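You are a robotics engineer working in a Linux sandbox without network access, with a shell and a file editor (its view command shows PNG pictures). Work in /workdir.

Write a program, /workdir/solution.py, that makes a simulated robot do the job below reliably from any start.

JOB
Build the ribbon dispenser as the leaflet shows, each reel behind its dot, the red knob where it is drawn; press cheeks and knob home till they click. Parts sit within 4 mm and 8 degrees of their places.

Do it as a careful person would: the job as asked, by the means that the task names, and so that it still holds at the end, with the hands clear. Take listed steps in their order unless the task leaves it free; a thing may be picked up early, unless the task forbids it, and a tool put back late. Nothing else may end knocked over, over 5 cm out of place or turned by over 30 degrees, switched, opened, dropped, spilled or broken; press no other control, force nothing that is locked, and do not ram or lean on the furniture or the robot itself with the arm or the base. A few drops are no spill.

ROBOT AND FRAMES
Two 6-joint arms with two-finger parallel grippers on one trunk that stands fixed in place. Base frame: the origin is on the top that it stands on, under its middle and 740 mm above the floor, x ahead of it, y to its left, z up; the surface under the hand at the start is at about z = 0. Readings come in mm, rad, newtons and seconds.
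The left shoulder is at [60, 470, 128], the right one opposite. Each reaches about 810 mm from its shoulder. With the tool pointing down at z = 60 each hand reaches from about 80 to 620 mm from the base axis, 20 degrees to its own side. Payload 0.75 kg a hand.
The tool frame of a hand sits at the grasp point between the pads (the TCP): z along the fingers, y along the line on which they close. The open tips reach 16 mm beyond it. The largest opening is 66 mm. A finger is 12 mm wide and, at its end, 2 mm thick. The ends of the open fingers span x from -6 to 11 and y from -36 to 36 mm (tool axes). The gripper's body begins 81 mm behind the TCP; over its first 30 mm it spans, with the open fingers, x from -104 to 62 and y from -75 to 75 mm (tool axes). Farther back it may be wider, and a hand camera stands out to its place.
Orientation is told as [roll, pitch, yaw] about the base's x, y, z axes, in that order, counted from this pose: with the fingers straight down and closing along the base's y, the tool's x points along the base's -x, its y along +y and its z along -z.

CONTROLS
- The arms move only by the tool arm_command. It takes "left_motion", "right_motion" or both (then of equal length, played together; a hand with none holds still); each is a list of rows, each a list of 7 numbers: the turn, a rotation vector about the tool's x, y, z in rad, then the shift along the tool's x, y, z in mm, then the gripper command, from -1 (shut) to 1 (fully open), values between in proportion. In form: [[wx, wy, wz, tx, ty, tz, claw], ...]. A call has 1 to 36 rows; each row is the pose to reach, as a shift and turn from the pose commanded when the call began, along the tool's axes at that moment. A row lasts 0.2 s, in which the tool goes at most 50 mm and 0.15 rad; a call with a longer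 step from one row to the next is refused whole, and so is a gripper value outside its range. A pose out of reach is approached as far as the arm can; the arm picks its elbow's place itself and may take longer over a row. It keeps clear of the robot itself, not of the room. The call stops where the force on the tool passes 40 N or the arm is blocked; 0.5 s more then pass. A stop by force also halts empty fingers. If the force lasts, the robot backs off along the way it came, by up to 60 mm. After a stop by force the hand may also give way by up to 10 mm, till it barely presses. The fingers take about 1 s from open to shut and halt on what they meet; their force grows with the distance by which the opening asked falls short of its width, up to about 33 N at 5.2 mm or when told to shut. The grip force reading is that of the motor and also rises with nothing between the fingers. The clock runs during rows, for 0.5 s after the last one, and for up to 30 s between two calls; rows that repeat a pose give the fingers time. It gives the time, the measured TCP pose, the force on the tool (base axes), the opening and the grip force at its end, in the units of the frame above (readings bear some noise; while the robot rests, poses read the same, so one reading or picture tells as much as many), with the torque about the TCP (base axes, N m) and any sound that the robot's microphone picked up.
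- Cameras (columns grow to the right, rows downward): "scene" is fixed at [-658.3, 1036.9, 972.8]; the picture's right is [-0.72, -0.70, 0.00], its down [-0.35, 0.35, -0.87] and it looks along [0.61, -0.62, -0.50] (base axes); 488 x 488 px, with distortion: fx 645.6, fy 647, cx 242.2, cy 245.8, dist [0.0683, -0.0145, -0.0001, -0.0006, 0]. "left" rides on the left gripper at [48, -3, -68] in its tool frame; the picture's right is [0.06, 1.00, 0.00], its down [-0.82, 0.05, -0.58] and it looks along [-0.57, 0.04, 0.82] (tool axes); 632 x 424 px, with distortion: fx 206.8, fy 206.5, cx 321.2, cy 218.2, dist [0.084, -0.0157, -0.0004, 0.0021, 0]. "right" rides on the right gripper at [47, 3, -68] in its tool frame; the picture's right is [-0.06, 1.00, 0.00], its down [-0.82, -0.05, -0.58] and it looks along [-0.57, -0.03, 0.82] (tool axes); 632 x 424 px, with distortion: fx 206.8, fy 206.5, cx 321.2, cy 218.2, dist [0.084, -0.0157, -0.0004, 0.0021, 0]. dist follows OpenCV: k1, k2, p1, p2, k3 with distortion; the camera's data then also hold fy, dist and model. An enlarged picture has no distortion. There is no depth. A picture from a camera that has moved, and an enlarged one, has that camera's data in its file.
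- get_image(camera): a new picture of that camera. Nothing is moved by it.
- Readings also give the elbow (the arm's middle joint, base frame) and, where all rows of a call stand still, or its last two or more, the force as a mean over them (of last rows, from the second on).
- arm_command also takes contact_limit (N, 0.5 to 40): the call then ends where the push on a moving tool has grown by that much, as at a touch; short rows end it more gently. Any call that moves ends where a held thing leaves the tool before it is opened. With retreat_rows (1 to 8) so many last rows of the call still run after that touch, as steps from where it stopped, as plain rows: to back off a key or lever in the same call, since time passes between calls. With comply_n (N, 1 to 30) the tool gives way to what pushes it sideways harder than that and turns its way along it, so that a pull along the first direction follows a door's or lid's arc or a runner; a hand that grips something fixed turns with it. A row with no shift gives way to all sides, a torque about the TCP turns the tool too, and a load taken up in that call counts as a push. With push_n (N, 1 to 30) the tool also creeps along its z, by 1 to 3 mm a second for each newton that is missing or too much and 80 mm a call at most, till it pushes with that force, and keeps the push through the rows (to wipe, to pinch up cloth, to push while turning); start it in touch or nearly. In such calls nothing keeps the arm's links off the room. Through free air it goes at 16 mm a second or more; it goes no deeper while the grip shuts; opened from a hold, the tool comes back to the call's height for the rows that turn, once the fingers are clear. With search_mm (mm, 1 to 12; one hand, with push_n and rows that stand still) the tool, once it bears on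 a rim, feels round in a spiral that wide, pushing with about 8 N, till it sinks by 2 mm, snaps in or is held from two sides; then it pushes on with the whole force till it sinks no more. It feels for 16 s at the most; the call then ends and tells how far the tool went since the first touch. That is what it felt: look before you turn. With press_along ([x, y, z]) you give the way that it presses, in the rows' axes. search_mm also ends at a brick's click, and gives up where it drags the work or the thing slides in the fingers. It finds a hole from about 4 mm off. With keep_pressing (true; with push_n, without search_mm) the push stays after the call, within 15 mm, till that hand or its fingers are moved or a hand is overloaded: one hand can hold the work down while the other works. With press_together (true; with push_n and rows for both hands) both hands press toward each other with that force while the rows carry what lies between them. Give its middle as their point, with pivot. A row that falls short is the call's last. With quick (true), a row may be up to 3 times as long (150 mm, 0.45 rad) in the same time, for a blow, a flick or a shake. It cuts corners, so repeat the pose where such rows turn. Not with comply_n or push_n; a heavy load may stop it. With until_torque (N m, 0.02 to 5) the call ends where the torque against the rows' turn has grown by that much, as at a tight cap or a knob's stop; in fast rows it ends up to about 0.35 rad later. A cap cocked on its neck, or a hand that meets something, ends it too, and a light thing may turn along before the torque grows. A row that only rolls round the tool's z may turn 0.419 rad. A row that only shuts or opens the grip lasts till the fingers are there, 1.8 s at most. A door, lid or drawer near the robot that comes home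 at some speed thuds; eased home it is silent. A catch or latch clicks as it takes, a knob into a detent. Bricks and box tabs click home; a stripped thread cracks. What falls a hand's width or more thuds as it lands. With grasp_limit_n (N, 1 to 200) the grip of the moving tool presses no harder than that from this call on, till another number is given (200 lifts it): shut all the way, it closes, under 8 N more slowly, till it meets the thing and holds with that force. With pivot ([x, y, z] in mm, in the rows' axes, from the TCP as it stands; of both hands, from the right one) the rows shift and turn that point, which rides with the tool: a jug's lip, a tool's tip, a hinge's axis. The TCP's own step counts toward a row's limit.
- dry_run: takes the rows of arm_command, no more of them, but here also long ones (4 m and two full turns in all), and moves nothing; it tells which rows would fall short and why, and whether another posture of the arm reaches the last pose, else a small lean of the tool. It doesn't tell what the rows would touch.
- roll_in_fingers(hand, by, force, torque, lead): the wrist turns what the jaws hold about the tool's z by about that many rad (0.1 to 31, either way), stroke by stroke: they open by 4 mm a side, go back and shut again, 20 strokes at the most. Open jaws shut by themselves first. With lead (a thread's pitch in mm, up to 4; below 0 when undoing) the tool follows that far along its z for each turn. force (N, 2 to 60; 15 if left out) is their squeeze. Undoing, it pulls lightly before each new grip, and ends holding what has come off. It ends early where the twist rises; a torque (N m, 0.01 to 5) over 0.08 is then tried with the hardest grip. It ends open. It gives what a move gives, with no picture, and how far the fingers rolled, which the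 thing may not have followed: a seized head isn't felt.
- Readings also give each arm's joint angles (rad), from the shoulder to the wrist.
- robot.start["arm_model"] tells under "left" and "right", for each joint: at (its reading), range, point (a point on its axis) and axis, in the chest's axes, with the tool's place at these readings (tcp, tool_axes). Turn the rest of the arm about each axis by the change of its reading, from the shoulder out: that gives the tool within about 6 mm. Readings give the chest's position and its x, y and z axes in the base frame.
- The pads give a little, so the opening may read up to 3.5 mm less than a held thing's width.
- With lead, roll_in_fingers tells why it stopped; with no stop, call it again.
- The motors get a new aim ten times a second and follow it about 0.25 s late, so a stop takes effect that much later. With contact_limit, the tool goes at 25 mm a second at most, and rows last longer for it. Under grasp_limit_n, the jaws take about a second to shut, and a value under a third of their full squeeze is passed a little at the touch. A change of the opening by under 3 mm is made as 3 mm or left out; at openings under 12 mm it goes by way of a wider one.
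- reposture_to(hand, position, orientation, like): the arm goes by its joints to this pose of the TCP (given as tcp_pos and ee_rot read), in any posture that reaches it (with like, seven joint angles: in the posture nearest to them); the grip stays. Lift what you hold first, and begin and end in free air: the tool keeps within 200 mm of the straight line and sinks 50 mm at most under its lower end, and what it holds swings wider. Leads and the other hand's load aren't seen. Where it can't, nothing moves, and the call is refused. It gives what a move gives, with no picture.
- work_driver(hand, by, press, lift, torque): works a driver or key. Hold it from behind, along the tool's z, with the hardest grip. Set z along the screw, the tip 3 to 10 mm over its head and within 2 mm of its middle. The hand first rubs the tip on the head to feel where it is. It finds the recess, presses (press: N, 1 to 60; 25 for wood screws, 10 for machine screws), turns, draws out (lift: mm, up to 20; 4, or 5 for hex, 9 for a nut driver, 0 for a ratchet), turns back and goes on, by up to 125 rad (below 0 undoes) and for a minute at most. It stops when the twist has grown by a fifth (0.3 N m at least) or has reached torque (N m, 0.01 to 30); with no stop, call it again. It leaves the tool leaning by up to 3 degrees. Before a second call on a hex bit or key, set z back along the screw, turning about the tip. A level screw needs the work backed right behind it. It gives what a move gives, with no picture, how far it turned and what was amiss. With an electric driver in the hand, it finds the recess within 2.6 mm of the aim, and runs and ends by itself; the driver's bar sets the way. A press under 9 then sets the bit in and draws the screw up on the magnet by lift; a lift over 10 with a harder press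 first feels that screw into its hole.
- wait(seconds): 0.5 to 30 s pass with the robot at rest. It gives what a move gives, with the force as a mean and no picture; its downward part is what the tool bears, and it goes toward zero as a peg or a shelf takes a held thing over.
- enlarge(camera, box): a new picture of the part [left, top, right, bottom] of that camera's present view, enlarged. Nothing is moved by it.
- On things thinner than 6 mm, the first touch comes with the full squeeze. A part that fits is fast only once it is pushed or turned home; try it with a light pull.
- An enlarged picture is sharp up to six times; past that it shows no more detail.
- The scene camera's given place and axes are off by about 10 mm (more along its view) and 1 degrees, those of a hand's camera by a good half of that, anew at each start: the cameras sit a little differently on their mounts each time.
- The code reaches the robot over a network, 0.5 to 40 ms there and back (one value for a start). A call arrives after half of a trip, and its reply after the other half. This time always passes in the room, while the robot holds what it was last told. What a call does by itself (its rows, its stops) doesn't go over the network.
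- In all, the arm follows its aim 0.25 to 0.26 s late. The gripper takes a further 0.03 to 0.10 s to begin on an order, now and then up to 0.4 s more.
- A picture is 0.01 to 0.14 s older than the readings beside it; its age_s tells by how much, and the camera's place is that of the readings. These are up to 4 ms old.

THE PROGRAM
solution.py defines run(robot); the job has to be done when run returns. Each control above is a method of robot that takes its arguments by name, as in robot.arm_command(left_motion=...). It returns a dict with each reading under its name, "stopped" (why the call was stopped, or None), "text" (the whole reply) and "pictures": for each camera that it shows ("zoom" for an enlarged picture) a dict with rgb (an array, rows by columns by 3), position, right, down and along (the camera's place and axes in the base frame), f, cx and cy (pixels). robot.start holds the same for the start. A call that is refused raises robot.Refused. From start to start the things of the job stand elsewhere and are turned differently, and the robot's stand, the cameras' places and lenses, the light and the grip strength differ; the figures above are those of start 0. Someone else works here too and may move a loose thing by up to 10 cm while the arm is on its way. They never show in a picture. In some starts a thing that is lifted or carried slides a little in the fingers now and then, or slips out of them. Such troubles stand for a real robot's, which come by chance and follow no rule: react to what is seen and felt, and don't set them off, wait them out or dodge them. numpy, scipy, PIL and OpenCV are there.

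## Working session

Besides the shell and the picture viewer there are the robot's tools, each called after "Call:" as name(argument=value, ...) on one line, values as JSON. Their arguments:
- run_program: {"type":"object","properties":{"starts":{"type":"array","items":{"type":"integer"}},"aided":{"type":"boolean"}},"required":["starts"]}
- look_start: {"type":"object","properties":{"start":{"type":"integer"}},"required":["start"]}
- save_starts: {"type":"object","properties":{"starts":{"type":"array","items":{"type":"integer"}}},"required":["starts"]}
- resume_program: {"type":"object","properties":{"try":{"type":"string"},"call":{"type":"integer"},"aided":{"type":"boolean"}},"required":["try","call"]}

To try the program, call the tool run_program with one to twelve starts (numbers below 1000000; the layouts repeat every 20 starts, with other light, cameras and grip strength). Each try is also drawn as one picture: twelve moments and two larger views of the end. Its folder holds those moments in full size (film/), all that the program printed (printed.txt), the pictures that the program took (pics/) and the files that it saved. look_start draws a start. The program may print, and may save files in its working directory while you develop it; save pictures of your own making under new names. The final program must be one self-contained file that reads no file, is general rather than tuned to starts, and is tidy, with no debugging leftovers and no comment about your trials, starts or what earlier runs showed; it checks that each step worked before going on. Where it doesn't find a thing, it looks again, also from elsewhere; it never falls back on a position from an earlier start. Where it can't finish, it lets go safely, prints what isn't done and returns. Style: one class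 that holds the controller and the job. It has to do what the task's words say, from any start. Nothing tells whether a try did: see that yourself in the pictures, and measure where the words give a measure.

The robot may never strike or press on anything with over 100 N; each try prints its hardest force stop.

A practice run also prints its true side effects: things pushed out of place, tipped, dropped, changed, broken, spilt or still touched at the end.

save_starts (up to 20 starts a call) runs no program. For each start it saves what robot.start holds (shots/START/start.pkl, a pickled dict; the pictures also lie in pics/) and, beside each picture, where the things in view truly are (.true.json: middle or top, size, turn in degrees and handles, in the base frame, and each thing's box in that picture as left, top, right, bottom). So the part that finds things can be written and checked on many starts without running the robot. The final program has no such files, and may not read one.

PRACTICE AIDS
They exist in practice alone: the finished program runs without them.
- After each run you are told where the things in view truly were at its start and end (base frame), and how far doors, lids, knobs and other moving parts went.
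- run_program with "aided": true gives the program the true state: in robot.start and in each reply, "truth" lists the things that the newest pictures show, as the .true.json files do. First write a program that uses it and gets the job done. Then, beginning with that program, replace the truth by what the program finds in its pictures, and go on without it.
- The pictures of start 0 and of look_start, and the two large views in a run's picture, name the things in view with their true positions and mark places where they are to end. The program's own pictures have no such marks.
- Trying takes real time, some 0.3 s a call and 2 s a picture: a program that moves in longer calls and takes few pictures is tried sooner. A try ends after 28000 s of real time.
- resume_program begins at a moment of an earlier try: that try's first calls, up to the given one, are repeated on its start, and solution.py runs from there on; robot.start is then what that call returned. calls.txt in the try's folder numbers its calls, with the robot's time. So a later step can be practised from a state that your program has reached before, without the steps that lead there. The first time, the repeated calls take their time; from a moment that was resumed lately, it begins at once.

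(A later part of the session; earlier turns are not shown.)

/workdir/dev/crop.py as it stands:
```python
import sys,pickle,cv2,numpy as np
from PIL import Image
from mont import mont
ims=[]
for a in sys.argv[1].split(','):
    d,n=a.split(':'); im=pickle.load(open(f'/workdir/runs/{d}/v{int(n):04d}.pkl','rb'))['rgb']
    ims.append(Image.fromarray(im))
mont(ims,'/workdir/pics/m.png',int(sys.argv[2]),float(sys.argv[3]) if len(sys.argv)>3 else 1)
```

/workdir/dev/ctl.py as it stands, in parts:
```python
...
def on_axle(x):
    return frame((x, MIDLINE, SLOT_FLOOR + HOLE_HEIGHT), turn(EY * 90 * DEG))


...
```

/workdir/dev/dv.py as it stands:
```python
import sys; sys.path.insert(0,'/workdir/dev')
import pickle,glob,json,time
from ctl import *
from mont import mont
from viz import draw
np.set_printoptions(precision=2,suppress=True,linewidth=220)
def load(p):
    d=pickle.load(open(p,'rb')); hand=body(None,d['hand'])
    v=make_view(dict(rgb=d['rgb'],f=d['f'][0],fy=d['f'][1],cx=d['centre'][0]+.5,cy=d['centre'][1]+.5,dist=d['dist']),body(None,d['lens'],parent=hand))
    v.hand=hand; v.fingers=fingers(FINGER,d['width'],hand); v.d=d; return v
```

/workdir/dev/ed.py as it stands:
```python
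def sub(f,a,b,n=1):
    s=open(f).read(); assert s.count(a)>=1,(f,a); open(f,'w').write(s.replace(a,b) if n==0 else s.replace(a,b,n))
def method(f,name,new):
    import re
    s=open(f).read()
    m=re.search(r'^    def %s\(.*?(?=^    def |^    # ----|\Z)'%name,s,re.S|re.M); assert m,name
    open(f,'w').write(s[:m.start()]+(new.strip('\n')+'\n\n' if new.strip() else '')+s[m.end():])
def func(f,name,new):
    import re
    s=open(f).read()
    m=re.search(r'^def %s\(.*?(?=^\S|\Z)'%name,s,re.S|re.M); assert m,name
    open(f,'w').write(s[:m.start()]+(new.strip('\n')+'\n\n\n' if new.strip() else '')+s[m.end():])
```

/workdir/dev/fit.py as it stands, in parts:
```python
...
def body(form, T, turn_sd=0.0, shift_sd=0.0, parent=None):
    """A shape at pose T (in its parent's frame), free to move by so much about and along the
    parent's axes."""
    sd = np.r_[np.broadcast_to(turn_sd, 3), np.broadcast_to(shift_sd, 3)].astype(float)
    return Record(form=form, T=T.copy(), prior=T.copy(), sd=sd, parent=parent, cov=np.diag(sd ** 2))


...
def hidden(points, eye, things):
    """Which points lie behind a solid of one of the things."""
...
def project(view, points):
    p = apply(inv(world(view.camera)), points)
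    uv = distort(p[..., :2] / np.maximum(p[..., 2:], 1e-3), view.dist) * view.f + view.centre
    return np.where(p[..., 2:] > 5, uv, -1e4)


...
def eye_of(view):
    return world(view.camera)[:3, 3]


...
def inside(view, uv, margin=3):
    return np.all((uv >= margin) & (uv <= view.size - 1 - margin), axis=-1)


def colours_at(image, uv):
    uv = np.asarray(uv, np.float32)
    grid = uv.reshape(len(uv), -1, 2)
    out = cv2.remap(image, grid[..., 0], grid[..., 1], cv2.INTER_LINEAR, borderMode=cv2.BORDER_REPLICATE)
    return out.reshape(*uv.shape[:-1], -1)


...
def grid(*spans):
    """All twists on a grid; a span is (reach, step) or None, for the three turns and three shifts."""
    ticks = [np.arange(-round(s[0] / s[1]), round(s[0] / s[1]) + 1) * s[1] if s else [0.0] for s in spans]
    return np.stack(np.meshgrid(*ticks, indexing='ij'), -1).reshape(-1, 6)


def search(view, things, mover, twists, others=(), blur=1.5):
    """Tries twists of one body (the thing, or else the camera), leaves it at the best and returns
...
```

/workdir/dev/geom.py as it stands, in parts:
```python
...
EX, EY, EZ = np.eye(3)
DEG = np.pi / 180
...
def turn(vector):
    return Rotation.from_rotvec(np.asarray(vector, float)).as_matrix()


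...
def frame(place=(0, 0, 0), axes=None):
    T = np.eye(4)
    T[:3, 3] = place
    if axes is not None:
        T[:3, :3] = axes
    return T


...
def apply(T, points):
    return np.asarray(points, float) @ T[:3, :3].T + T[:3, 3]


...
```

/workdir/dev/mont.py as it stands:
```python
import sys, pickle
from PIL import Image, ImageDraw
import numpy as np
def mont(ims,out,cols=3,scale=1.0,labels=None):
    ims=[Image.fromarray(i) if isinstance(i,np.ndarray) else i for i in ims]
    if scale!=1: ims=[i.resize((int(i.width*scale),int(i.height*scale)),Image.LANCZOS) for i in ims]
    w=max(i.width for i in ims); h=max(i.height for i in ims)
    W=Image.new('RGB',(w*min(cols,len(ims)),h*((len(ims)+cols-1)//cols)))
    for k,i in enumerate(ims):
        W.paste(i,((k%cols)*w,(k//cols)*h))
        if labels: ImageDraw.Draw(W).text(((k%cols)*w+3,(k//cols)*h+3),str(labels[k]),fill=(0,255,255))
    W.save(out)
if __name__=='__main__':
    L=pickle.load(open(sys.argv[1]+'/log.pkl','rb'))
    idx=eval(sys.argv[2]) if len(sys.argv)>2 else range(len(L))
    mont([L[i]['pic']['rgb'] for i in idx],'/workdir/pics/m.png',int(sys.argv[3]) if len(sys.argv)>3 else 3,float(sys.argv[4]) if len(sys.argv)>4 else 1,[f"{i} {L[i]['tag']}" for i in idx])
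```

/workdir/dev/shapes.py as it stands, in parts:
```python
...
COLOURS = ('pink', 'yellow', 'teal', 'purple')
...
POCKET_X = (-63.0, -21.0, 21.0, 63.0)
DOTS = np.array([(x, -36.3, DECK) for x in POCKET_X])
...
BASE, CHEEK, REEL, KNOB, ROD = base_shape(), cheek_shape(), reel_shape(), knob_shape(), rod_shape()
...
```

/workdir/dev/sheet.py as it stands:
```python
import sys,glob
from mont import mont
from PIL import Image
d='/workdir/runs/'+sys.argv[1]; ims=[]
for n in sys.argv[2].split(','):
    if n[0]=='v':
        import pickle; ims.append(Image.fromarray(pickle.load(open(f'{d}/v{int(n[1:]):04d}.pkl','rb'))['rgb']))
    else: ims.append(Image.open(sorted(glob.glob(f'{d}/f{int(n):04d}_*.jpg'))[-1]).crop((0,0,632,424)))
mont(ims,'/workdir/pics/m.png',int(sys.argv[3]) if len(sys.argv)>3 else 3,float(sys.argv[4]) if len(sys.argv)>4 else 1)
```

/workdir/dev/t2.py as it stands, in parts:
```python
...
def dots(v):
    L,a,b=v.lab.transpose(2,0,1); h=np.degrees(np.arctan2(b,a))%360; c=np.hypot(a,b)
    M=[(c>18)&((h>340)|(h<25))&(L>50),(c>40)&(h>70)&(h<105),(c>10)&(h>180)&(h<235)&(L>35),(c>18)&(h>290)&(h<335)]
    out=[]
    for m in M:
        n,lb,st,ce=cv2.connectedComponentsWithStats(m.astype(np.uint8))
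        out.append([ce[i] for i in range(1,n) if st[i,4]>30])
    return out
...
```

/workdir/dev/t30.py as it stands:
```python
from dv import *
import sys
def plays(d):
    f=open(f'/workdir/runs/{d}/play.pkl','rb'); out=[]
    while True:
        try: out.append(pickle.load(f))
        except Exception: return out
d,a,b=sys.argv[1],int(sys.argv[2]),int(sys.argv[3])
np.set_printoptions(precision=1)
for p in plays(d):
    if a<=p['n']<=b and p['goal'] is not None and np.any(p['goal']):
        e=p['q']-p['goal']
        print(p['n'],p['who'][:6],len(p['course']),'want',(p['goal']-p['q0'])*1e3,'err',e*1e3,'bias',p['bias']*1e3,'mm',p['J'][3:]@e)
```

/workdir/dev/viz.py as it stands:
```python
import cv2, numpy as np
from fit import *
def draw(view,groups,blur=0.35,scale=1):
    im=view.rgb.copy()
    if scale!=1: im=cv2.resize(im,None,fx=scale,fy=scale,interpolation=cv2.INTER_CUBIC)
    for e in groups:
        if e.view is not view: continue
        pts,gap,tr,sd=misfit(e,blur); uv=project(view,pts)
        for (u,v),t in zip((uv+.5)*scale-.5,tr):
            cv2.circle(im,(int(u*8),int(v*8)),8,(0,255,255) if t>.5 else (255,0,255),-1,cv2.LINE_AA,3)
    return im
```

View /workdir/pics/m.png

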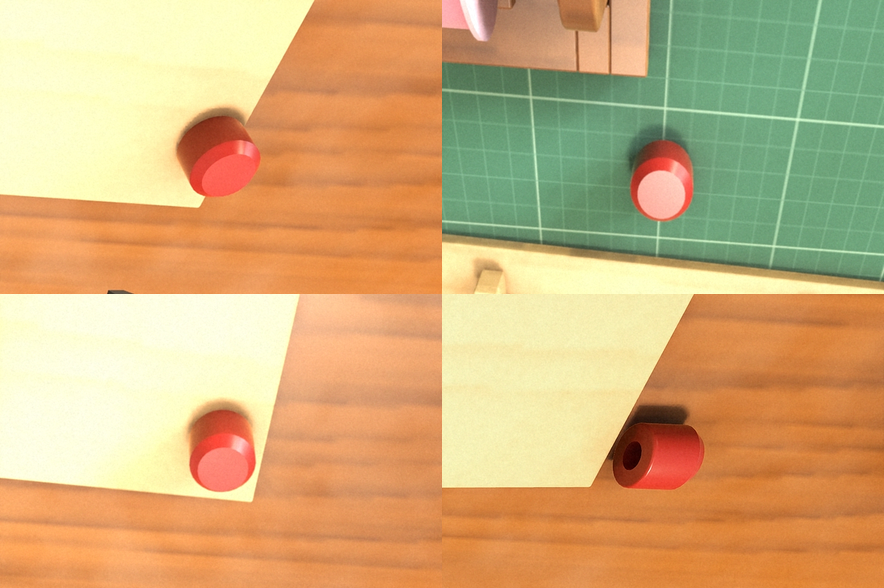

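```bash
cd /workdir/dev && for s in 41 44 45 46 48 49; do echo == $s; grep -B1 -A0 '\] knob 4 ' ../runs/023_start$s/out.txt | grep settle | sed 's/  */ /g'; grep '\] knob [0-9]' ../runs/023_start$s/out.txt | sed 's/  */ /g; s/\[ /[/g' | awk '{print $3,$7,$8,$9,$10,$11,$12,"|",$16,$17,$18}' | paste -sd';' ; done; grep -B1 '\] knob 4 ' ../runs/023_start42/out.txt | grep settle;  python3 t30.py 023_start42 447 448; python3 t30.py 023_start42 485 486; python3 t30.py 023_start42 545 546
```

```text
== 41
[470] < settle right 0.60 [-0. -0.07 0.08 0.03 0.25 0.53]
4 3.13 -0.78 1.23] [0.1 -2.7 0.9] | -2.16 -0.98 -2.16];8 2.91 -0.81 1.45] [-0.3 -8.6 0.3] | -1.9 -1.25 -1.55];12 2.69 -0.83 1.57] [-0.4 -11. 0.2] | -1.96 -0.36 -1.64];16 2.4 -0.68 1.67] [0.1 -13.8 0.5] | -1.44 0.12 -1.35]
== 44
[443] < settle right 0.58 [-0.18 -0.09 -0.04 0.49 -0.2 0.07]
4 3.65 -1.05 1.07] [-0.5 -6.4 1. | -0.3 -0.6 -1.73;8 3.43 -0.43 1.2 ] [-1.3 -7.6 | -0.28 -0.91 -1.53;12 3.46 0.14 0.84] [-0.5 -11.9 0.4] | -0.61 -1.72 -0.68];16 2.53 -0.26 1.52] [-0.1 -12.5 0.8] | -0.41 -1.62 -0.68]
== 45
[564] < settle right 0.78 [-0.05 0.18 0.2 -0.63 0.32 0.16]
4 3.45 -0.38 1.51] [-1.1 -3.4 0.3] | -2.2 1.45 0.23];8 1.89 -0.06 1.98] [-1.4 -6. -1.2] | -2.08 1.34 0.35];12 1.39 0.1 1.98] [-1.6 -10.4 -0.4] | -1.99 1.44 0.34];16 1.16 0.18 2. ] [-1.4 -13.7 | 0.12 0.4 -1.99;20 0.32 0.89 2.15] [-0.2 -16.3 -0.2] | -1.56 1.81 0.46]
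== 46
[415] < settle right 0.78 [-0. -0.13 0.25 -0.4 -0.59 0.12]
4 2.83 -0.36 0.23] [-0.3 -3.1 0.6] | -2.25 0.5 -1.47];8 2.71 -0.04 0.36] [1.3 -7.1 -1.1] | -2.14 0.6 -1.37];12 2.65 -0.65 0.42] [-1.3 -10. -0.2] | -2.03 1.41 -1.06];16 2.54 -0.83 0.52] [-0.7 -13.2 -0.6] | -2.02 1.59 -0.97];20 1.91 -0.99 1.63] [-1.2 -13.2 -1.5] | -1.5 1.78 -0.88]
== 48
[443] < settle right 0.70 [-0.09 -0.18 -0.05 -0.07 -0.5 0.43]
4 4.31 -1.42 -0.52] [0.6 -2.3 -0.7] | -2.07 0.42 0.23];8 3.58 -1.13 0.35] [-0.8 -3.6 -0.9] | -1.88 0.53 0.33];12 2.86 -1.27 0.66] [-0.6 -8.6 -1.4] | -1.88 0.53 0.43];16 2.06 -0.73 1.41] [-0.7 -12.7 -1.3] | -1.79 0.74 0.33];20 1.85 -0.89 1.41] [0.1 -13.4 -1.5] | -1.78 0.83 0.23];24 1.75 -1.01 1.13] [-0.2 -17.4 -0.9] | -1.19 0.85 0.54]
== 49
[630] < settle right 0.70 [-0.12 -0.04 0.07 0.19 0.17 0.63]
4 4.39 -0.82 2.15] [-1.3 0.3 0.5] | -2.16 -0.03 -0.34];8 3.7 -0.8 1.24] [-0.5 -8. 1.4] | -2.15 0.18 -0.34];12 3.7 -0.92 1.33] [-0.6 -12.8 0.4] | -2.06 0.18 -0.35];16 3.02 -0.73 2. ] [0.7 -12. | -0.28 -1.95 0.26
[446] < settle right 0.65 [ 0.02  0.02  0.03  0.25  0.52 -0.3 ]
[484] < settle right 0.52 [ 0.13  0.03  0.03 -0.39  0.24  0.22]
[544] < settle right 1.23 [0.2  0.07 0.05 0.02 1.   0.68]
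[583] < settle right 0.50 [ 0.02 -0.    0.02 -0.05  0.07  0.49]
447 move 10 want [ 46.9  18.2 -28.3  31.7 -27.4  10. ] err [-13.2   4.9  11.3 -10.7  -2.7  -1.2] bias [ 2.6 -2.8 -9.9  9.8  3.9 -6.4] mm [-0.3 -6.1 -5.6]
485 move 10 want [ 37.   28.8 -35.8 -14.3 -18.3  45.4] err [-18.8   0.3  15.8  -5.2   4.8  -8.7] bias [-0.3 -7.2 -5.8  2.2 -2.8 -0.5] mm [ 0.6 -8.2 -5. ]
545 move 10 want [ 30.2  30.7 -36.8 -19.8  -3.2  45.8] err [-18.8   2.6  11.8   6.1   1.9 -19.6] bias [-4.1 -7.5 -7.8  5.5 -6.1 -5.6] mm [ 2.  -6.7 -4.1]
```

```bash
cd /workdir/dev && python3 sheet.py 023_start42 439,440,537,538,576,577 3 0.8
```

```text
(no output)
```

View /workdir/pics/m.png

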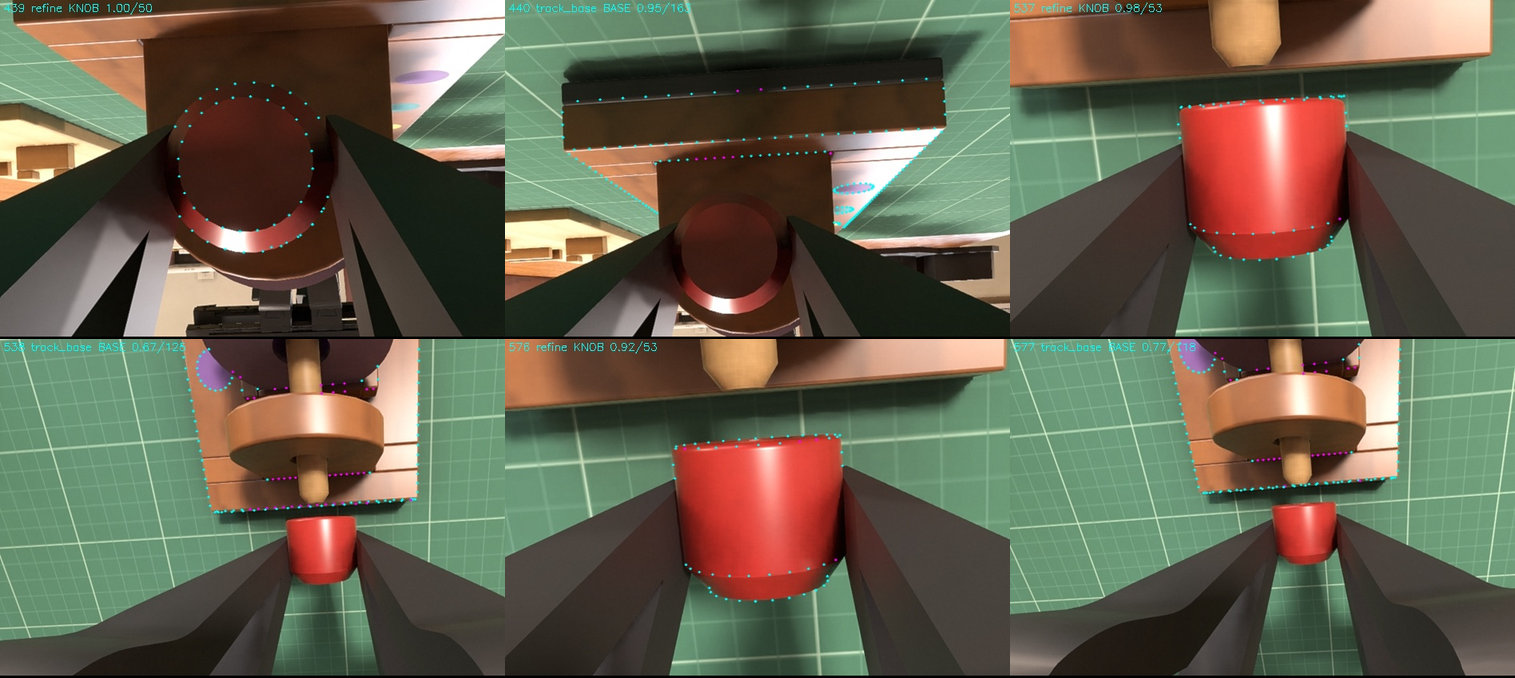

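```bash
cd /workdir/dev && cat > sb.sh <<'E'
#!/bin/bash
# sb.sh run pattern before after
grep -v '  fit \|^\[[0-9]*\] > \|  !! \|\] seat ' /workdir/runs/$1/out.txt | sed 's/ rest .*//; s/stopped in row/SIR/g; s/  */ /g; s/\[ /[/g' | grep -m${5:-1} -B${3:-10} -A${4:-3} "$2" | cut -c1-170
E
chmod +x sb.sh; echo == 43; ./sb.sh 023_start43 'SETBACK the purple cheek' 5 8;  ./sb.sh 023_start43 'SETBACK the purple reel' 12 0; echo == 45; ./sb.sh 023_start45 'SETBACK the rod' 9 0 3; echo == 47;  ./sb.sh 023_start47 'SETBACK the pink' 5 8
```

```text
== 43
[133] felt [0.61 -2.27 -0.1 0.53 -0.12 0.61] [0.9 -2.3 -1.6]
[134] < open_to left (66.0,) -> 66.0 grip 0.1
[136] < sight_base left True (232.6,-0.4,-0.3) z[0. 0. 1.] yaw -90.1
[137] STATE ['purple cheek']
[137] plan purple cheek True 0.37 left 50 (464.5,94.7,39.2) z[-0.03 -0.42 -0.91] yaw 90.3 (236.1,-103.3,45.8) z[-0. -0.42 -0.91] yaw 90.0
[140] SETBACK the purple cheek is not where it was
[141] < open_to left (66.0,) -> 66.0 grip 0.0
[144] < sight_base left True (232.4,-0.3,-0.4) z[0. 0. 1.] yaw -90.0
[146] < sight_base left True (232.8,-0.2,-0.1) z[0. -0. 1.] yaw -90.0
[147] STATE ['purple cheek']
[150] spot purple cheek 0.43 (419.1,-179.8,0.8) z[0.03 -0.03 1. ] yaw 88.1
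[151] spot purple cheek 0.97 (461.6,96.2,6.6) z[0. 0. 1.] yaw 89.5
[151] plan purple cheek True 1.45 left 50 (461.6,96.5,44.6) z[-0.01 -0.64 -0.77] yaw 89.6 (236.5,-102.0,45.8) z[-0. -0.64 -0.77] yaw 90.1
[154] < resight left purple cheek (460.3,94.9,8.9) z[-0. 0. 1.] yaw -90.3
[333] < settle right 0.97 [-0.06 -0.13 0.16 -0.2 -0.88 0.27]
[334] < open_to right (0,) -> 21.6 grip 27.9
[336] held teal reel 0.92 [0.14 0. 0.05 -0.36 -0.03 0.18]
[338] < sight_base right True (232.0,1.2,-0.3) z[0. 0. 1.] yaw -90.2
[339] held teal reel 0.95 [0.02 0. 0.03 0.07 -0.01 0.06]
[341] held teal reel 0.92 [0.02 0.01 0.01 -0.02 -0.02 0.14]
[342] < sight_base right True (232.0,1.3,-0.1) z[-0. 0. 1.] yaw -90.2
[346] < settle right 1.37 [-0.02 -0.11 0.05 -0.42 0.61 -1.15]
[348] after [0.22 0.5 -0.02 -0.76 -0.74 3.12] [0.6 0.4 0. ]
[349] < open_to right (30.0,) -> 29.6 grip 0.0
[351] < sight_base right True (232.2,1.1,0.0) z[0. 0. 1.] yaw -90.2
[352] STATE ['purple reel']
[383] SETBACK the purple reel is not to be seen lying loose
== 45
[330] spot rod 0.66 (375.6,65.2,21.7) z[0.02 1. -0.05] yaw -90.8
[331] spot rod 0.7 (379.5,60.6,6.5) z[0.02 1. -0.06] yaw -91.1
[332] spot rod 0.69 (376.8,63.7,16.6) z[0.03 1. -0.08] yaw -91.1
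[332] plan rod True 2.15 left 22 (377.6,51.0,16.5) z[0.17 0.28 -0.94] yaw -87.8 (244.2,118.8,57.2) z[-0. -0.34 -0.94] yaw 89.9
[334] < resight left rod (379.4,59.9,3.5) z[0.02 1. -0.06] yaw 159.9
[338] < settle left 0.52 [-0.08 0.21 -0.1 -0.02 0.09 0.44]
[339] < resight left rod (379.7,62.1,1.4) z[0.01 1. -0.05] yaw 164.2
[343] < settle left 11.45 [-0.86 -0.68 -0.45 -0.35 -3.37 10.87]
[344] < open_to left (0,) -> 0.0 grip 17.5
[344] SETBACK the rod is not in the fingers
--
[358] spot rod 0.62 (387.2,271.5,14.1) z[0.1 -0.99 -0.08] yaw 95.2
[359] spot rod 0.69 (410.0,68.0,22.7) z[-0.07 1. 0.01] yaw 94.2
[360] spot rod 0.0 (235.3,115.8,45.1) z[-0. -1. -0.] yaw -90.1
[360] plan rod True 3.71 left 22 (409.0,59.1,31.8) z[0.16 0.2 -0.97] yaw -84.4 (244.3,116.4,57.5) z[0. -0.17 -0.98] yaw 89.9
[362] < resight left rod (407.2,65.5,24.6) z[-0.06 1. 0.03] yaw -168.4
[366] < settle left 2.35 [-0.1 0.01 -0.1 1.72 0.07 -1.59]
[367] < resight left rod (407.5,64.8,25.1) z[-0.06 1. 0.02] yaw -169.5
[371] < settle left 1.05 [-0.1 -0.15 0.37 -0.6 -0.38 0.64]
[372] < open_to left (0,) -> 0.0 grip 16.9
[372] SETBACK the rod is not in the fingers
--
[375] < open_to left (66.0,) -> 65.5 grip 0.1
[378] < sight_base left True (240.6,1.0,-0.2) z[-0. 0. 1.] yaw -90.1
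[380] < sight_base left True (240.8,0.8,-0.2) z[-0.01 0. 1. ] yaw -90.1
[381] STATE ['rod']
[386] spot rod 0.81 (398.7,324.9,12.3) z[0.06 -1. -0.01] yaw 93.9
[387] spot rod 0.81 (396.1,311.2,20.1) z[0.08 -1. -0.05] yaw 93.9
[388] spot rod 0.78 (394.9,305.1,23.7) z[0.07 -1. -0.03] yaw 93.2
[389] spot rod 0.14 (244.1,104.5,44.8) z[0. -1. -0.] yaw -90.3
[389] plan rod True 1.47 left 22 (398.1,335.0,21.9) z[0.02 -0.33 -0.94] yaw 93.5 (244.3,118.1,57.2) z[0. -0.34 -0.94] yaw 89.8
[393] SETBACK the rod is not where it was
== 47
[68] < sight_base left True (239.7,-87.3,0.2) z[0. -0. 1.] yaw -90.0
[71] < sight_base left True (240.2,-87.3,0.1) z[0. 0. 1.] yaw -90.1
[75] spot pink cheek 0.84 (462.4,-61.8,7.4) z[-0. -0. 1.] yaw 85.8
[76] spot purple cheek 0.81 (468.5,11.4,1.1) z[0.03 -0.01 1. ] yaw 87.2
[76] plan pink cheek True 2.29 right 50 (469.8,11.9,39.0) z[-0.01 0.44 -0.9 ] yaw -93.6 (244.0,15.7,46.0) z[-0. 0.42 -0.91] yaw -90.2
[79] SETBACK the pink cheek is not where it was
[81] < sight_base right True (240.1,-87.6,0.4) z[0. 0. 1.] yaw -90.1
[81] STATE ['pink cheek']
[85] spot pink cheek 0.95 (465.7,-63.2,2.2) z[0.04 -0.01 1. ] yaw 87.0
[86] spot purple cheek 0.92 (464.9,11.8,11.6) z[-0.04 0.06 1. ] yaw 84.0
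[86] plan pink cheek True 0.46 left 50 (463.3,12.9,49.5) z[-0.01 -0.47 -0.88] yaw 82.8 (243.8,13.4,46.1) z[-0. -0.42 -0.91] yaw 89.9
[89] < resight left pink cheek (465.5,12.9,8.4) z[-0.01 0.03 1. ] yaw -94.7
[91] < settle left 1.06 [-0.39 0.12 0.36 0.83 0.02 -0.34]
[92] < resight left pink cheek (465.1,12.9,8.2) z[-0.01 0.02 1. ] yaw -93.9
```

```bash
cd /workdir/dev && grep '^\[35[3-9]\]\|^\[36[0-5]\]' ../runs/023_start43/out.txt | head -8 | cut -c1-150; ls ../runs/023_start43/v035[3-9]* ../runs/023_start43/v036[0-3]*; ls ../runs/023_start45/v032[6-9]*; python3 crop.py 023_start43:354,023_start43:140,023_start45:329,023_start45:330,023_start45:339,023_start45:386 3
```

```text
[353] > spot right
[355] > spot right
[357] > spot right
[359] > spot right
[361] > spot right
[364] > spot left
../runs/023_start43/v0354.pkl
../runs/023_start43/v0356.pkl
../runs/023_start43/v0358.pkl
../runs/023_start43/v0360.pkl
../runs/023_start43/v0362.pkl
../runs/023_start45/v0328.pkl
../runs/023_start45/v0329.pkl
```

View /workdir/pics/m.png

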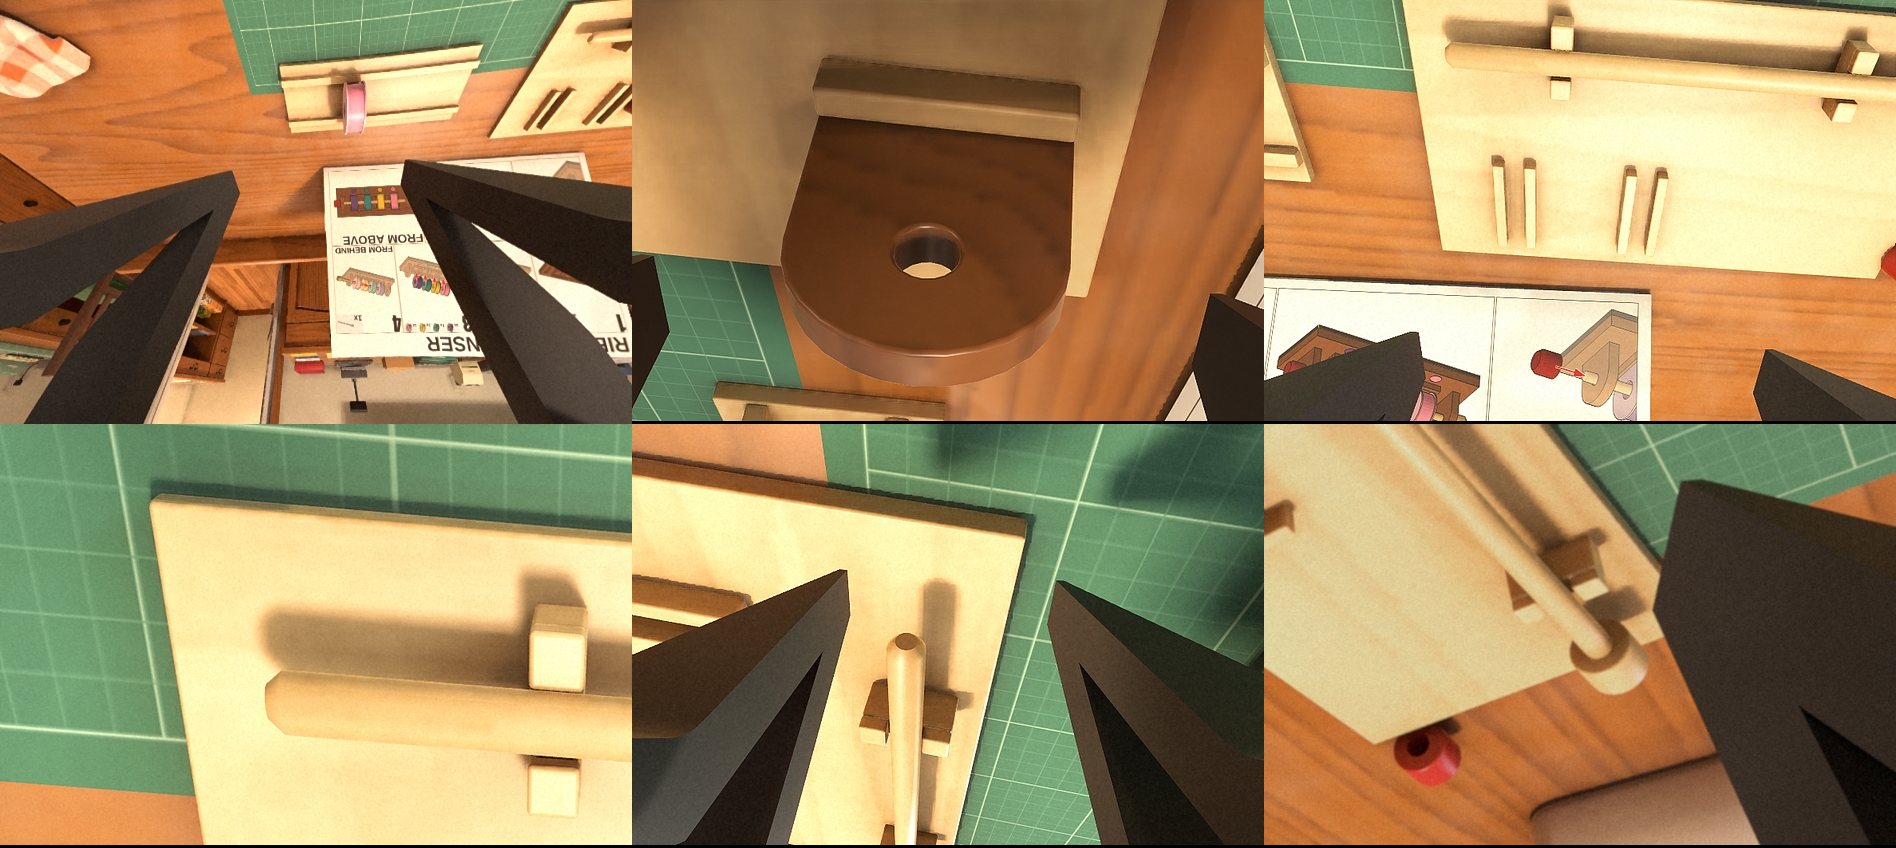

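```bash
cd /workdir/dev && cat > t32.py <<'E'
from dv import *
import re
rows=[]
for d in sorted(glob.glob('/workdir/runs/02[123]_start*')):
    st=sorted(glob.glob(d+'/v00*.pkl'))
    vs=[f for f in st if pickle.load(open(f,'rb'))['who']=='spot'][:1]
    if not vs: continue
    v=load(vs[0]); s=int(d.split('start')[1])%20
    tr=json.load(open(glob.glob(f'/workdir/shots/{s}/pics/*scene.true.json')[0]))
    tr=tr if isinstance(tr,list) else tr.get('things',tr)
    rack=[t for t in tr if 'rack' in t['name']]
    if not rack: continue
    ry=(rack[0].get('middle') or rack[0].get('top'))[1]
    out=[]
    for name,dy in zip(COLOURS,(-28,84,-84,28)):
        T=frame((421,ry+dy,36),turn(EX*90*DEG)); th=body(REEL,T)
        search(v,[th],th,grid(None,None,None,(12,1.5),(12,1.5),None),v.fingers,2)
        a=np.linspace(0,2*np.pi,40); P=np.vstack([np.c_[26*np.cos(a),26*np.sin(a),0*a+z] for z in(-4,0,4)])
        P=apply(th.T,P); k=~hidden(P,eye_of(v),[th]+v.fingers)&(P[:,2]>30)
        c=np.median(colours_at(v.lab,project(v,P[k])),axis=0) if k.any() else np.zeros(3)
        out.append((c[0],np.hypot(c[1],c[2]),np.degrees(np.arctan2(c[2],c[1]))%360))
    print(d[-11:].strip('/'),' | '.join('%3.0f %3.0f %3.0f'%o for o in out))
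E
python3 t32.py; grep -h 'spot .* reel' ../runs/023_start43/out.txt | cut -c1-100
```

```text
[43] spot pink reel 0.79 (421.7,-111.6,36.1) z[-0.  1. -0.] yaw -93.3
[44] spot yellow reel 0.94 (421.3,-55.8,36.8) z[-0.  1.  0.] yaw 95.9
[45] spot teal reel 0.97 (422.0,-223.8,36.2) z[-0.  1. -0.] yaw -75.6
[46] spot purple reel 0.29 (421.5,-111.6,36.6) z[-0.  1. -0.] yaw -95.4
[51] spot purple reel 0.29 (422.0,-110.7,37.2) z[-0.  1. -0.] yaw -94.2
[54] spot purple reel 0.17 (420.9,-90.8,36.9) z[-0.01  1.   -0.  ] yaw -95.7
[57] spot purple reel 0.29 (422.0,-110.8,36.9) z[-0.  1. -0.] yaw -107.1
[61] spot purple reel 0.29 (420.8,-111.0,37.7) z[ 0.01  1.   -0.  ] yaw -90.6
[72] spot purple reel 0.28 (420.9,-111.1,36.8) z[ 0.  1. -0.] yaw -90.5
[77] spot purple reel 0.24 (429.6,-125.4,26.7) z[0.07 1.   0.02] yaw 85.8
[243] spot pink reel 0.93 (420.9,-111.7,37.4) z[ 0.  1. -0.] yaw -90.5
[277] spot yellow reel 0.97 (421.6,-55.8,36.5) z[ 0.    1.   -0.01] yaw -83.0
[326] spot teal reel 0.97 (421.3,-223.8,36.7) z[ 0.    1.   -0.01] yaw -87.7Traceback (most recent call last):
  File "/workdir/dev/t32.py", line 13, in <module>
    ry=(rack[0].get('middle') or rack[0].get('top'))[1]
       ~~~~~~~~~~~~~~~~~~~~~~~~~~~~~~~~~~~~~~~~~~~~~^^^
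TypeError: 'NoneType' object is not subscriptable
```

```bash
cd /workdir/dev && python3 -c "
import json,glob
tr=json.load(open(glob.glob('/workdir/shots/3/pics/*scene.true.json')[0])); print(type(tr)); print([t for t in tr if 'rack' in t['name']])"; ls /workdir/shots | head -30 | paste -sd' '
```

```text
<class 'dict'>
0 1 10 11 12 13 14 15 16 17 18 19 2 3 4 5 6 7 8 9Traceback (most recent call last):
  File "<string>", line 3, in <module>
    tr=json.load(open(glob.glob('/workdir/shots/3/pics/*scene.true.json')[0])); print(type(tr)); print([t for t in tr if 'rack' in t['name']])
                                                                                                                                   ~^^^^^^^^
TypeError: string indices must be integers, not 'str'
```

```bash
cd /workdir/dev && python3 -c "
import json,glob
tr=json.load(open(glob.glob('/workdir/shots/3/pics/*scene.true.json')[0])); print(tr.keys()); print(str(tr)[:500])"
```

```text
dict_keys(['time_s', 'things'])
{'time_s': 0.0, 'things': [{'name': 'dispenser base', 'centre': [235.0, -66.0, 14.0], 'size': [240.0, 97.0, 28.0], 'yaw': -124.0, 'tilt': 0, 'foot_top_z': [0.0, 28.0], 'box': [182, 298, 302, 468]}, {'name': 'satin reel', 'centre': [421.0, -168.0, 36.0], 'size': [56.0, 56.0, 22.0], 'yaw': 180.0, 'tilt': 90, 'foot_top_z': [7.0, 65.0], 'box': [354, 293, 388, 335]}, {'name': 'satin reel', 'centre': [421.0, -56.0, 36.0], 'size': [56.0, 56.0, 22.0], 'yaw': 180.0, 'tilt': 90, 'foot_top_z': [7.0, 65.0],
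```

```bash
cd /workdir/dev && python3 - <<'E'
from ed import *
sub('t32.py',"ry=(rack[0].get('middle') or rack[0].get('top'))[1]","ry=rack[0]['centre'][1]")
sub('t32.py',"/pics/*scene.true.json')[0]))\n    tr=tr if isinstance(tr,list) else tr.get('things',tr)","/pics/*scene.true.json')[0]))\n    tr=sum([json.load(open(f))['things'] for f in glob.glob(f'/workdir/shots/{s}/pics/*.true.json')],[])")
E
python3 t32.py | sort -t_ -k2 | awk '!s[substr($1,5)]++'
```

```text
021_start10  60  37  17 |  78  65  86 |  49  25 191 |  42  35 325
022_start11  59  33  20 |  73  52  87 |  45  22 192 |  39  26 330
021_start12  65  35  14 |  74  60  88 |  47  24 196 |  41  30 321
021_start13  58  33  13 |  70  52  85 |  43  22 201 |  39  28 322
021_start2  63  39  22 |  73  57  82 |  45  23 185 |  39  26 335
022_start22  63  33  18 |  73  52  86 |  49  23 194 |  41  27 328
022_start26  65  39  13 |  80  69  88 |  50  25 197 |  41  37 322
022_start31  66  38  22 |  80  63  87 |  50  26 180 |  43  29 335
022_start32  63  36  15 |  76  64  88 |  46  25 194 |  41  31 322
022_start33  78  29   4 |  94  59  96 |  61  30 204 |  53  42 316
023_start40  68  31  17 |  81  56  91 |  51  26 190 |  45  30 327
023_start41  74  30  21 |  88  55  91 |  56  27 186 |  50  32 330
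023_start42  80  24  16 |  95  48  96 |  64  29 195 |  58  37 322
023_start43  73  33  30 |  86  58  89 |  58  27 180 |  48  29 338
023_start44  63  36   9 |  74  61  87 |  46  22 204 |  40  34 319
023_start45  68  24  23 |  81  45  98 |  52  26 183 |  47  29 329
023_start46  64  37   4 |  78  65  88 |  50  23 210 |  39  38 316
023_start47  72  37  17 |  87  68  90 |  56  29 186 |  46  37 327
023_start48  67  35  12 |  82  59  87 |  52  23 199 |  44  40 321
023_start49  77  22  25 |  90  42  99 |  59  25 183 |  51  38 330
021_start6  61  37  23 |  80  63  84 |  51  25 183 |  43  33 332
021_start7  75  28  32 |  93  57 100 |  63  31 183 |  54  39 330
021_start9  67  39  21 |  83  65  87 |  50  23 186 |  42  34 327
```

```bash
cd /workdir/dev && cat > t33.py <<'E'
from dv import *
res={c:[] for c in COLOURS}; dots={c:[] for c in COLOURS}; share={c:[] for c in COLOURS}
def lch(c): return (c[0],np.hypot(c[1],c[2]),(np.degrees(np.arctan2(c[2],c[1]))+90)%360-90)
for d in sorted(glob.glob('/workdir/runs/023_start*')):
    for f in sorted(glob.glob(d+'/v0*.pkl')):
        dd=pickle.load(open(f,'rb'))
        if dd['who'] not in('inspect','confirm','sight_base') or dd['base'] is None: continue
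        v=load(f); B=dd['base']
        th=[body(REEL,B@on_axle(x)) for c,x in zip(COLOURS,POCKET_X) if c+' reel' in dd['placed']]
        for k,c in enumerate(COLOURS):
            if dd['who']=='inspect':
                P=apply(B,DOTS[k])[None]
                if inside(v,project(v,P))[0] and not hidden(P,eye_of(v),th+v.fingers)[0]: dots[c].append(lch(colours_at(v.lab,project(v,P))[0]))
            if dd['who']=='sight_base' or k>=len(th) or (d.endswith('43') and k==0): continue
            a=np.linspace(0,2*np.pi,40); P=np.vstack([np.c_[r*np.cos(a),r*np.sin(a),0*a+z] for z in(-11.2,11.2) for r in (15,22)])
            P=apply(th[k].T,P); kk=~hidden(P,eye_of(v),th+v.fingers)&(P[:,2]>30)&inside(v,project(v,P))
            if kk.sum()>15: res[c].append(lch(np.median(colours_at(v.lab,project(v,P[kk])),axis=0)))
            core=apply(th[k].T,0.8*REEL.edges[:,:3]); uv=project(v,core); kk=inside(v,uv)&~hidden(core,eye_of(v),[t for t in th if t is not th[k]]+v.fingers)
            if kk.sum()>15: share[c].append(lch(np.median(colours_at(v.lab,uv[kk]),axis=0)))
for name,R in(('flange',res),('dots',dots),('core',share)):
    for c in COLOURS: print(name,c,len(R[c]),np.percentile(np.array(R[c]),[3,50,97],axis=0).T.round().tolist())
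E
python3 t33.py
```

```text
flange pink 65 [[28.0, 58.0, 86.0], [14.0, 20.0, 36.0], [9.0, 31.0, 57.0]]
flange yellow 53 [[24.0, 50.0, 74.0], [14.0, 31.0, 42.0], [79.0, 86.0, 112.0]]
flange teal 47 [[18.0, 48.0, 70.0], [2.0, 12.0, 18.0], [153.0, 178.0, 261.0]]
flange purple 36 [[19.0, 49.0, 64.0], [10.0, 16.0, 20.0], [-49.0, -26.0, 25.0]]
dots pink 30 [[63.0, 75.0, 85.0], [22.0, 35.0, 38.0], [-4.0, 12.0, 20.0]]
dots yellow 37 [[69.0, 85.0, 95.0], [59.0, 67.0, 75.0], [84.0, 91.0, 102.0]]
dots teal 37 [[41.0, 57.0, 67.0], [16.0, 24.0, 28.0], [188.0, 198.0, 218.0]]
dots purple 37 [[28.0, 45.0, 53.0], [24.0, 37.0, 44.0], [-49.0, -40.0, -32.0]]
core pink 72 [[36.0, 69.0, 88.0], [15.0, 22.0, 36.0], [-0.0, 16.0, 51.0]]
core yellow 79 [[30.0, 77.0, 97.0], [18.0, 42.0, 60.0], [82.0, 90.0, 105.0]]
core teal 74 [[31.0, 61.0, 80.0], [7.0, 17.0, 21.0], [164.0, 192.0, 222.0]]
core purple 60 [[27.0, 55.0, 75.0], [12.0, 22.0, 29.0], [-59.0, -40.0, -26.0]]
```

```bash
cd /workdir/dev && ./sb.sh 023_start48 'SETBACK the pink' 9 7; echo == 49;  ./sb.sh 023_start49 'SETBACK a part' 6 34 | grep -v 'sight_base'; for s in 41 42 43 47; do ./sb.sh 023_start$s 'SETBACK a part' 2 0 | cut -c1-110; done
```

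```text
[61] < sight_base left True (242.5,-57.6,0.0) z[0. 0. 1.] yaw -90.3
[65] spot pink cheek 0.91 (474.2,-10.7,6.4) z[-0. -0.01 1. ] yaw 87.9
[66] spot purple cheek 0.95 (477.7,64.2,1.9) z[0.04 -0.01 1. ] yaw 88.7
[66] plan pink cheek True 1.78 left 50 (479.1,66.8,38.9) z[-0.04 0.01 -1. ] yaw -91.3 (246.6,41.4,45.0) z[-0. -0. -1.] yaw 89.7
[68] < resight left pink cheek (472.8,67.4,9.1) z[0.02 -0.04 1. ] yaw 88.2
[72] < settle left 52.75 [6.42 6.62 0.07 -19.78 20.08 -43.53]
[73] < resight left pink cheek (472.9,64.3,9.7) z[0.02 -0.12 0.99] yaw 89.5
[77] < settle left 36.69 [5.45 4.53 0.26 -19.13 25.76 -16.16]
[78] < open_to left (0,) -> 0.0 grip 24.0
[78] SETBACK the pink cheek is not in the fingers
[79] < open_to left (12.0,) -> 11.5 grip 0.0
[81] < open_to left (66.0,) -> 63.6 grip 0.0
[84] < sight_base left True (242.6,-57.4,-0.2) z[-0. 0. 1.] yaw -90.3
[84] STATE ['pink cheek']
[87] spot pink cheek 0.84 (467.5,-19.7,8.0) z[-0.01 -0. 1. ] yaw 87.3
[88] spot purple cheek 0.94 (468.8,56.6,7.2) z[0. -0.01 1. ] yaw 87.6
[88] plan pink cheek True 0.38 left 50 (468.8,55.3,45.1) z[-0.02 -0.42 -0.91] yaw 87.7 (246.6,43.6,45.6) z[-0. -0.42 -0.91] yaw 89.7
== 49
[52] < settle right 0.65 [0.18 -0.2 0.18 0.51 0.14 0.13]
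[55] < settle right 1.36 [-0.22 0.14 -0.1 -0.81 -0.78 -0.71]
[56] < open_to right (0,) -> 53.9 grip 21.6
[57] >> arm_command {} SIR 5 (right hand): the held thing left the tool; the commanded pose is now the measured one SIR 5 (right hand): the held thing left the tool; the 
[57] SETBACK a part has slipped from the fingers
[58] < open_to right (28.3,) -> 28.2 grip 0.2
[60] < open_to right (66.0,) -> 66.0 grip 0.2
[61] STATE ['pink cheek']
[70] < settle right 0.63 [0.17 -0.05 0.18 -0.44 0.08 -0.36]
[74] < settle right 2.39 [-0.24 0.11 0.13 -0.49 -2.21 -0.68]
[75] < open_to right (0,) -> 53.9 grip 22.3
[83] < settle right 4.42 [-0.2 0.3 0.15 -0.51 0.58 -4.33]
[85] < open_to right (66.0,) -> 65.9 grip 0.1
[87] < open_to right (66.0,) -> 65.9 grip 0.1
[108] spot pink cheek 0.94 (469.5,-1.7,5.0) z[-0. -0.01 1. ] yaw 89.8
[109] spot purple cheek 0.14 (385.6,48.5,13.5) z[-0.01 1. -0.02] yaw -77.4
[110] spot purple cheek 0.91 (470.1,73.5,1.0) z[0.03 -0.01 1. ] yaw 90.5
[110] plan pink cheek True 0.18 left 50 (471.2,71.0,38.5) z[-0.03 -0.2 -0.98] yaw 90.9 (228.2,40.7,45.8) z[0.01 -0.21 -0.98] yaw 91.9
[112] < resight left pink cheek (466.4,73.6,7.2) z[-0. -0. 1.] yaw -89.7
[116] < settle left 0.96 [0.02 -0.17 0.05 0.47 0.58 -0.58]
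[117] < resight left pink cheek (466.5,74.0,8.3) z[-0.01 -0. 1. ] yaw -89.6
[121] < settle left 1.41 [0.12 0.2 0.14 -1.28 -0.52 -0.08]
[122] < open_to left (0,) -> 49.0 grip 22.4
[124] held pink cheek 0.92 [0.09 0.34 0.02 1.38 0.02 -0.16]
[127] held pink cheek 0.94 [0.08 -0.18 0.14 0.02 -0.1 -0.19]
[129] held pink cheek 0.93 [-0.03 0.19 -0.1 0.2 -0.02 -0.08]
[38] < open_to right (0,) -> 53.9 grip 33.2
[40] >> arm_command {} SIR 32 (right hand): the held thing left the tool; the commanded pose is now the measur
[40] SETBACK a part has slipped from the fingers
[67] < settle left 4.45 [0.59 0.18 -0.11 -0.82 0.95 -4.22]
[68] >> arm_command {} SIR 7 (left hand): the held thing left the tool; the commanded pose is now the measured
[68] SETBACK a part has slipped from the fingers
[92] < open_to right (0,) -> 53.8 grip 27.9
[94] >> arm_command {} SIR 4 (right hand): the held thing left the tool; the commanded pose is now the measure
[94] SETBACK a part has slipped from the fingers
[383] held knob 0.93 [-0.33 -0.54 -0. -0.06 0.09 -0.35]
[385] >> arm_command {} SIR 1 (left hand): the held thing left the tool; the commanded pose is now the measure
[385] SETBACK a part has slipped from the fingers
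```

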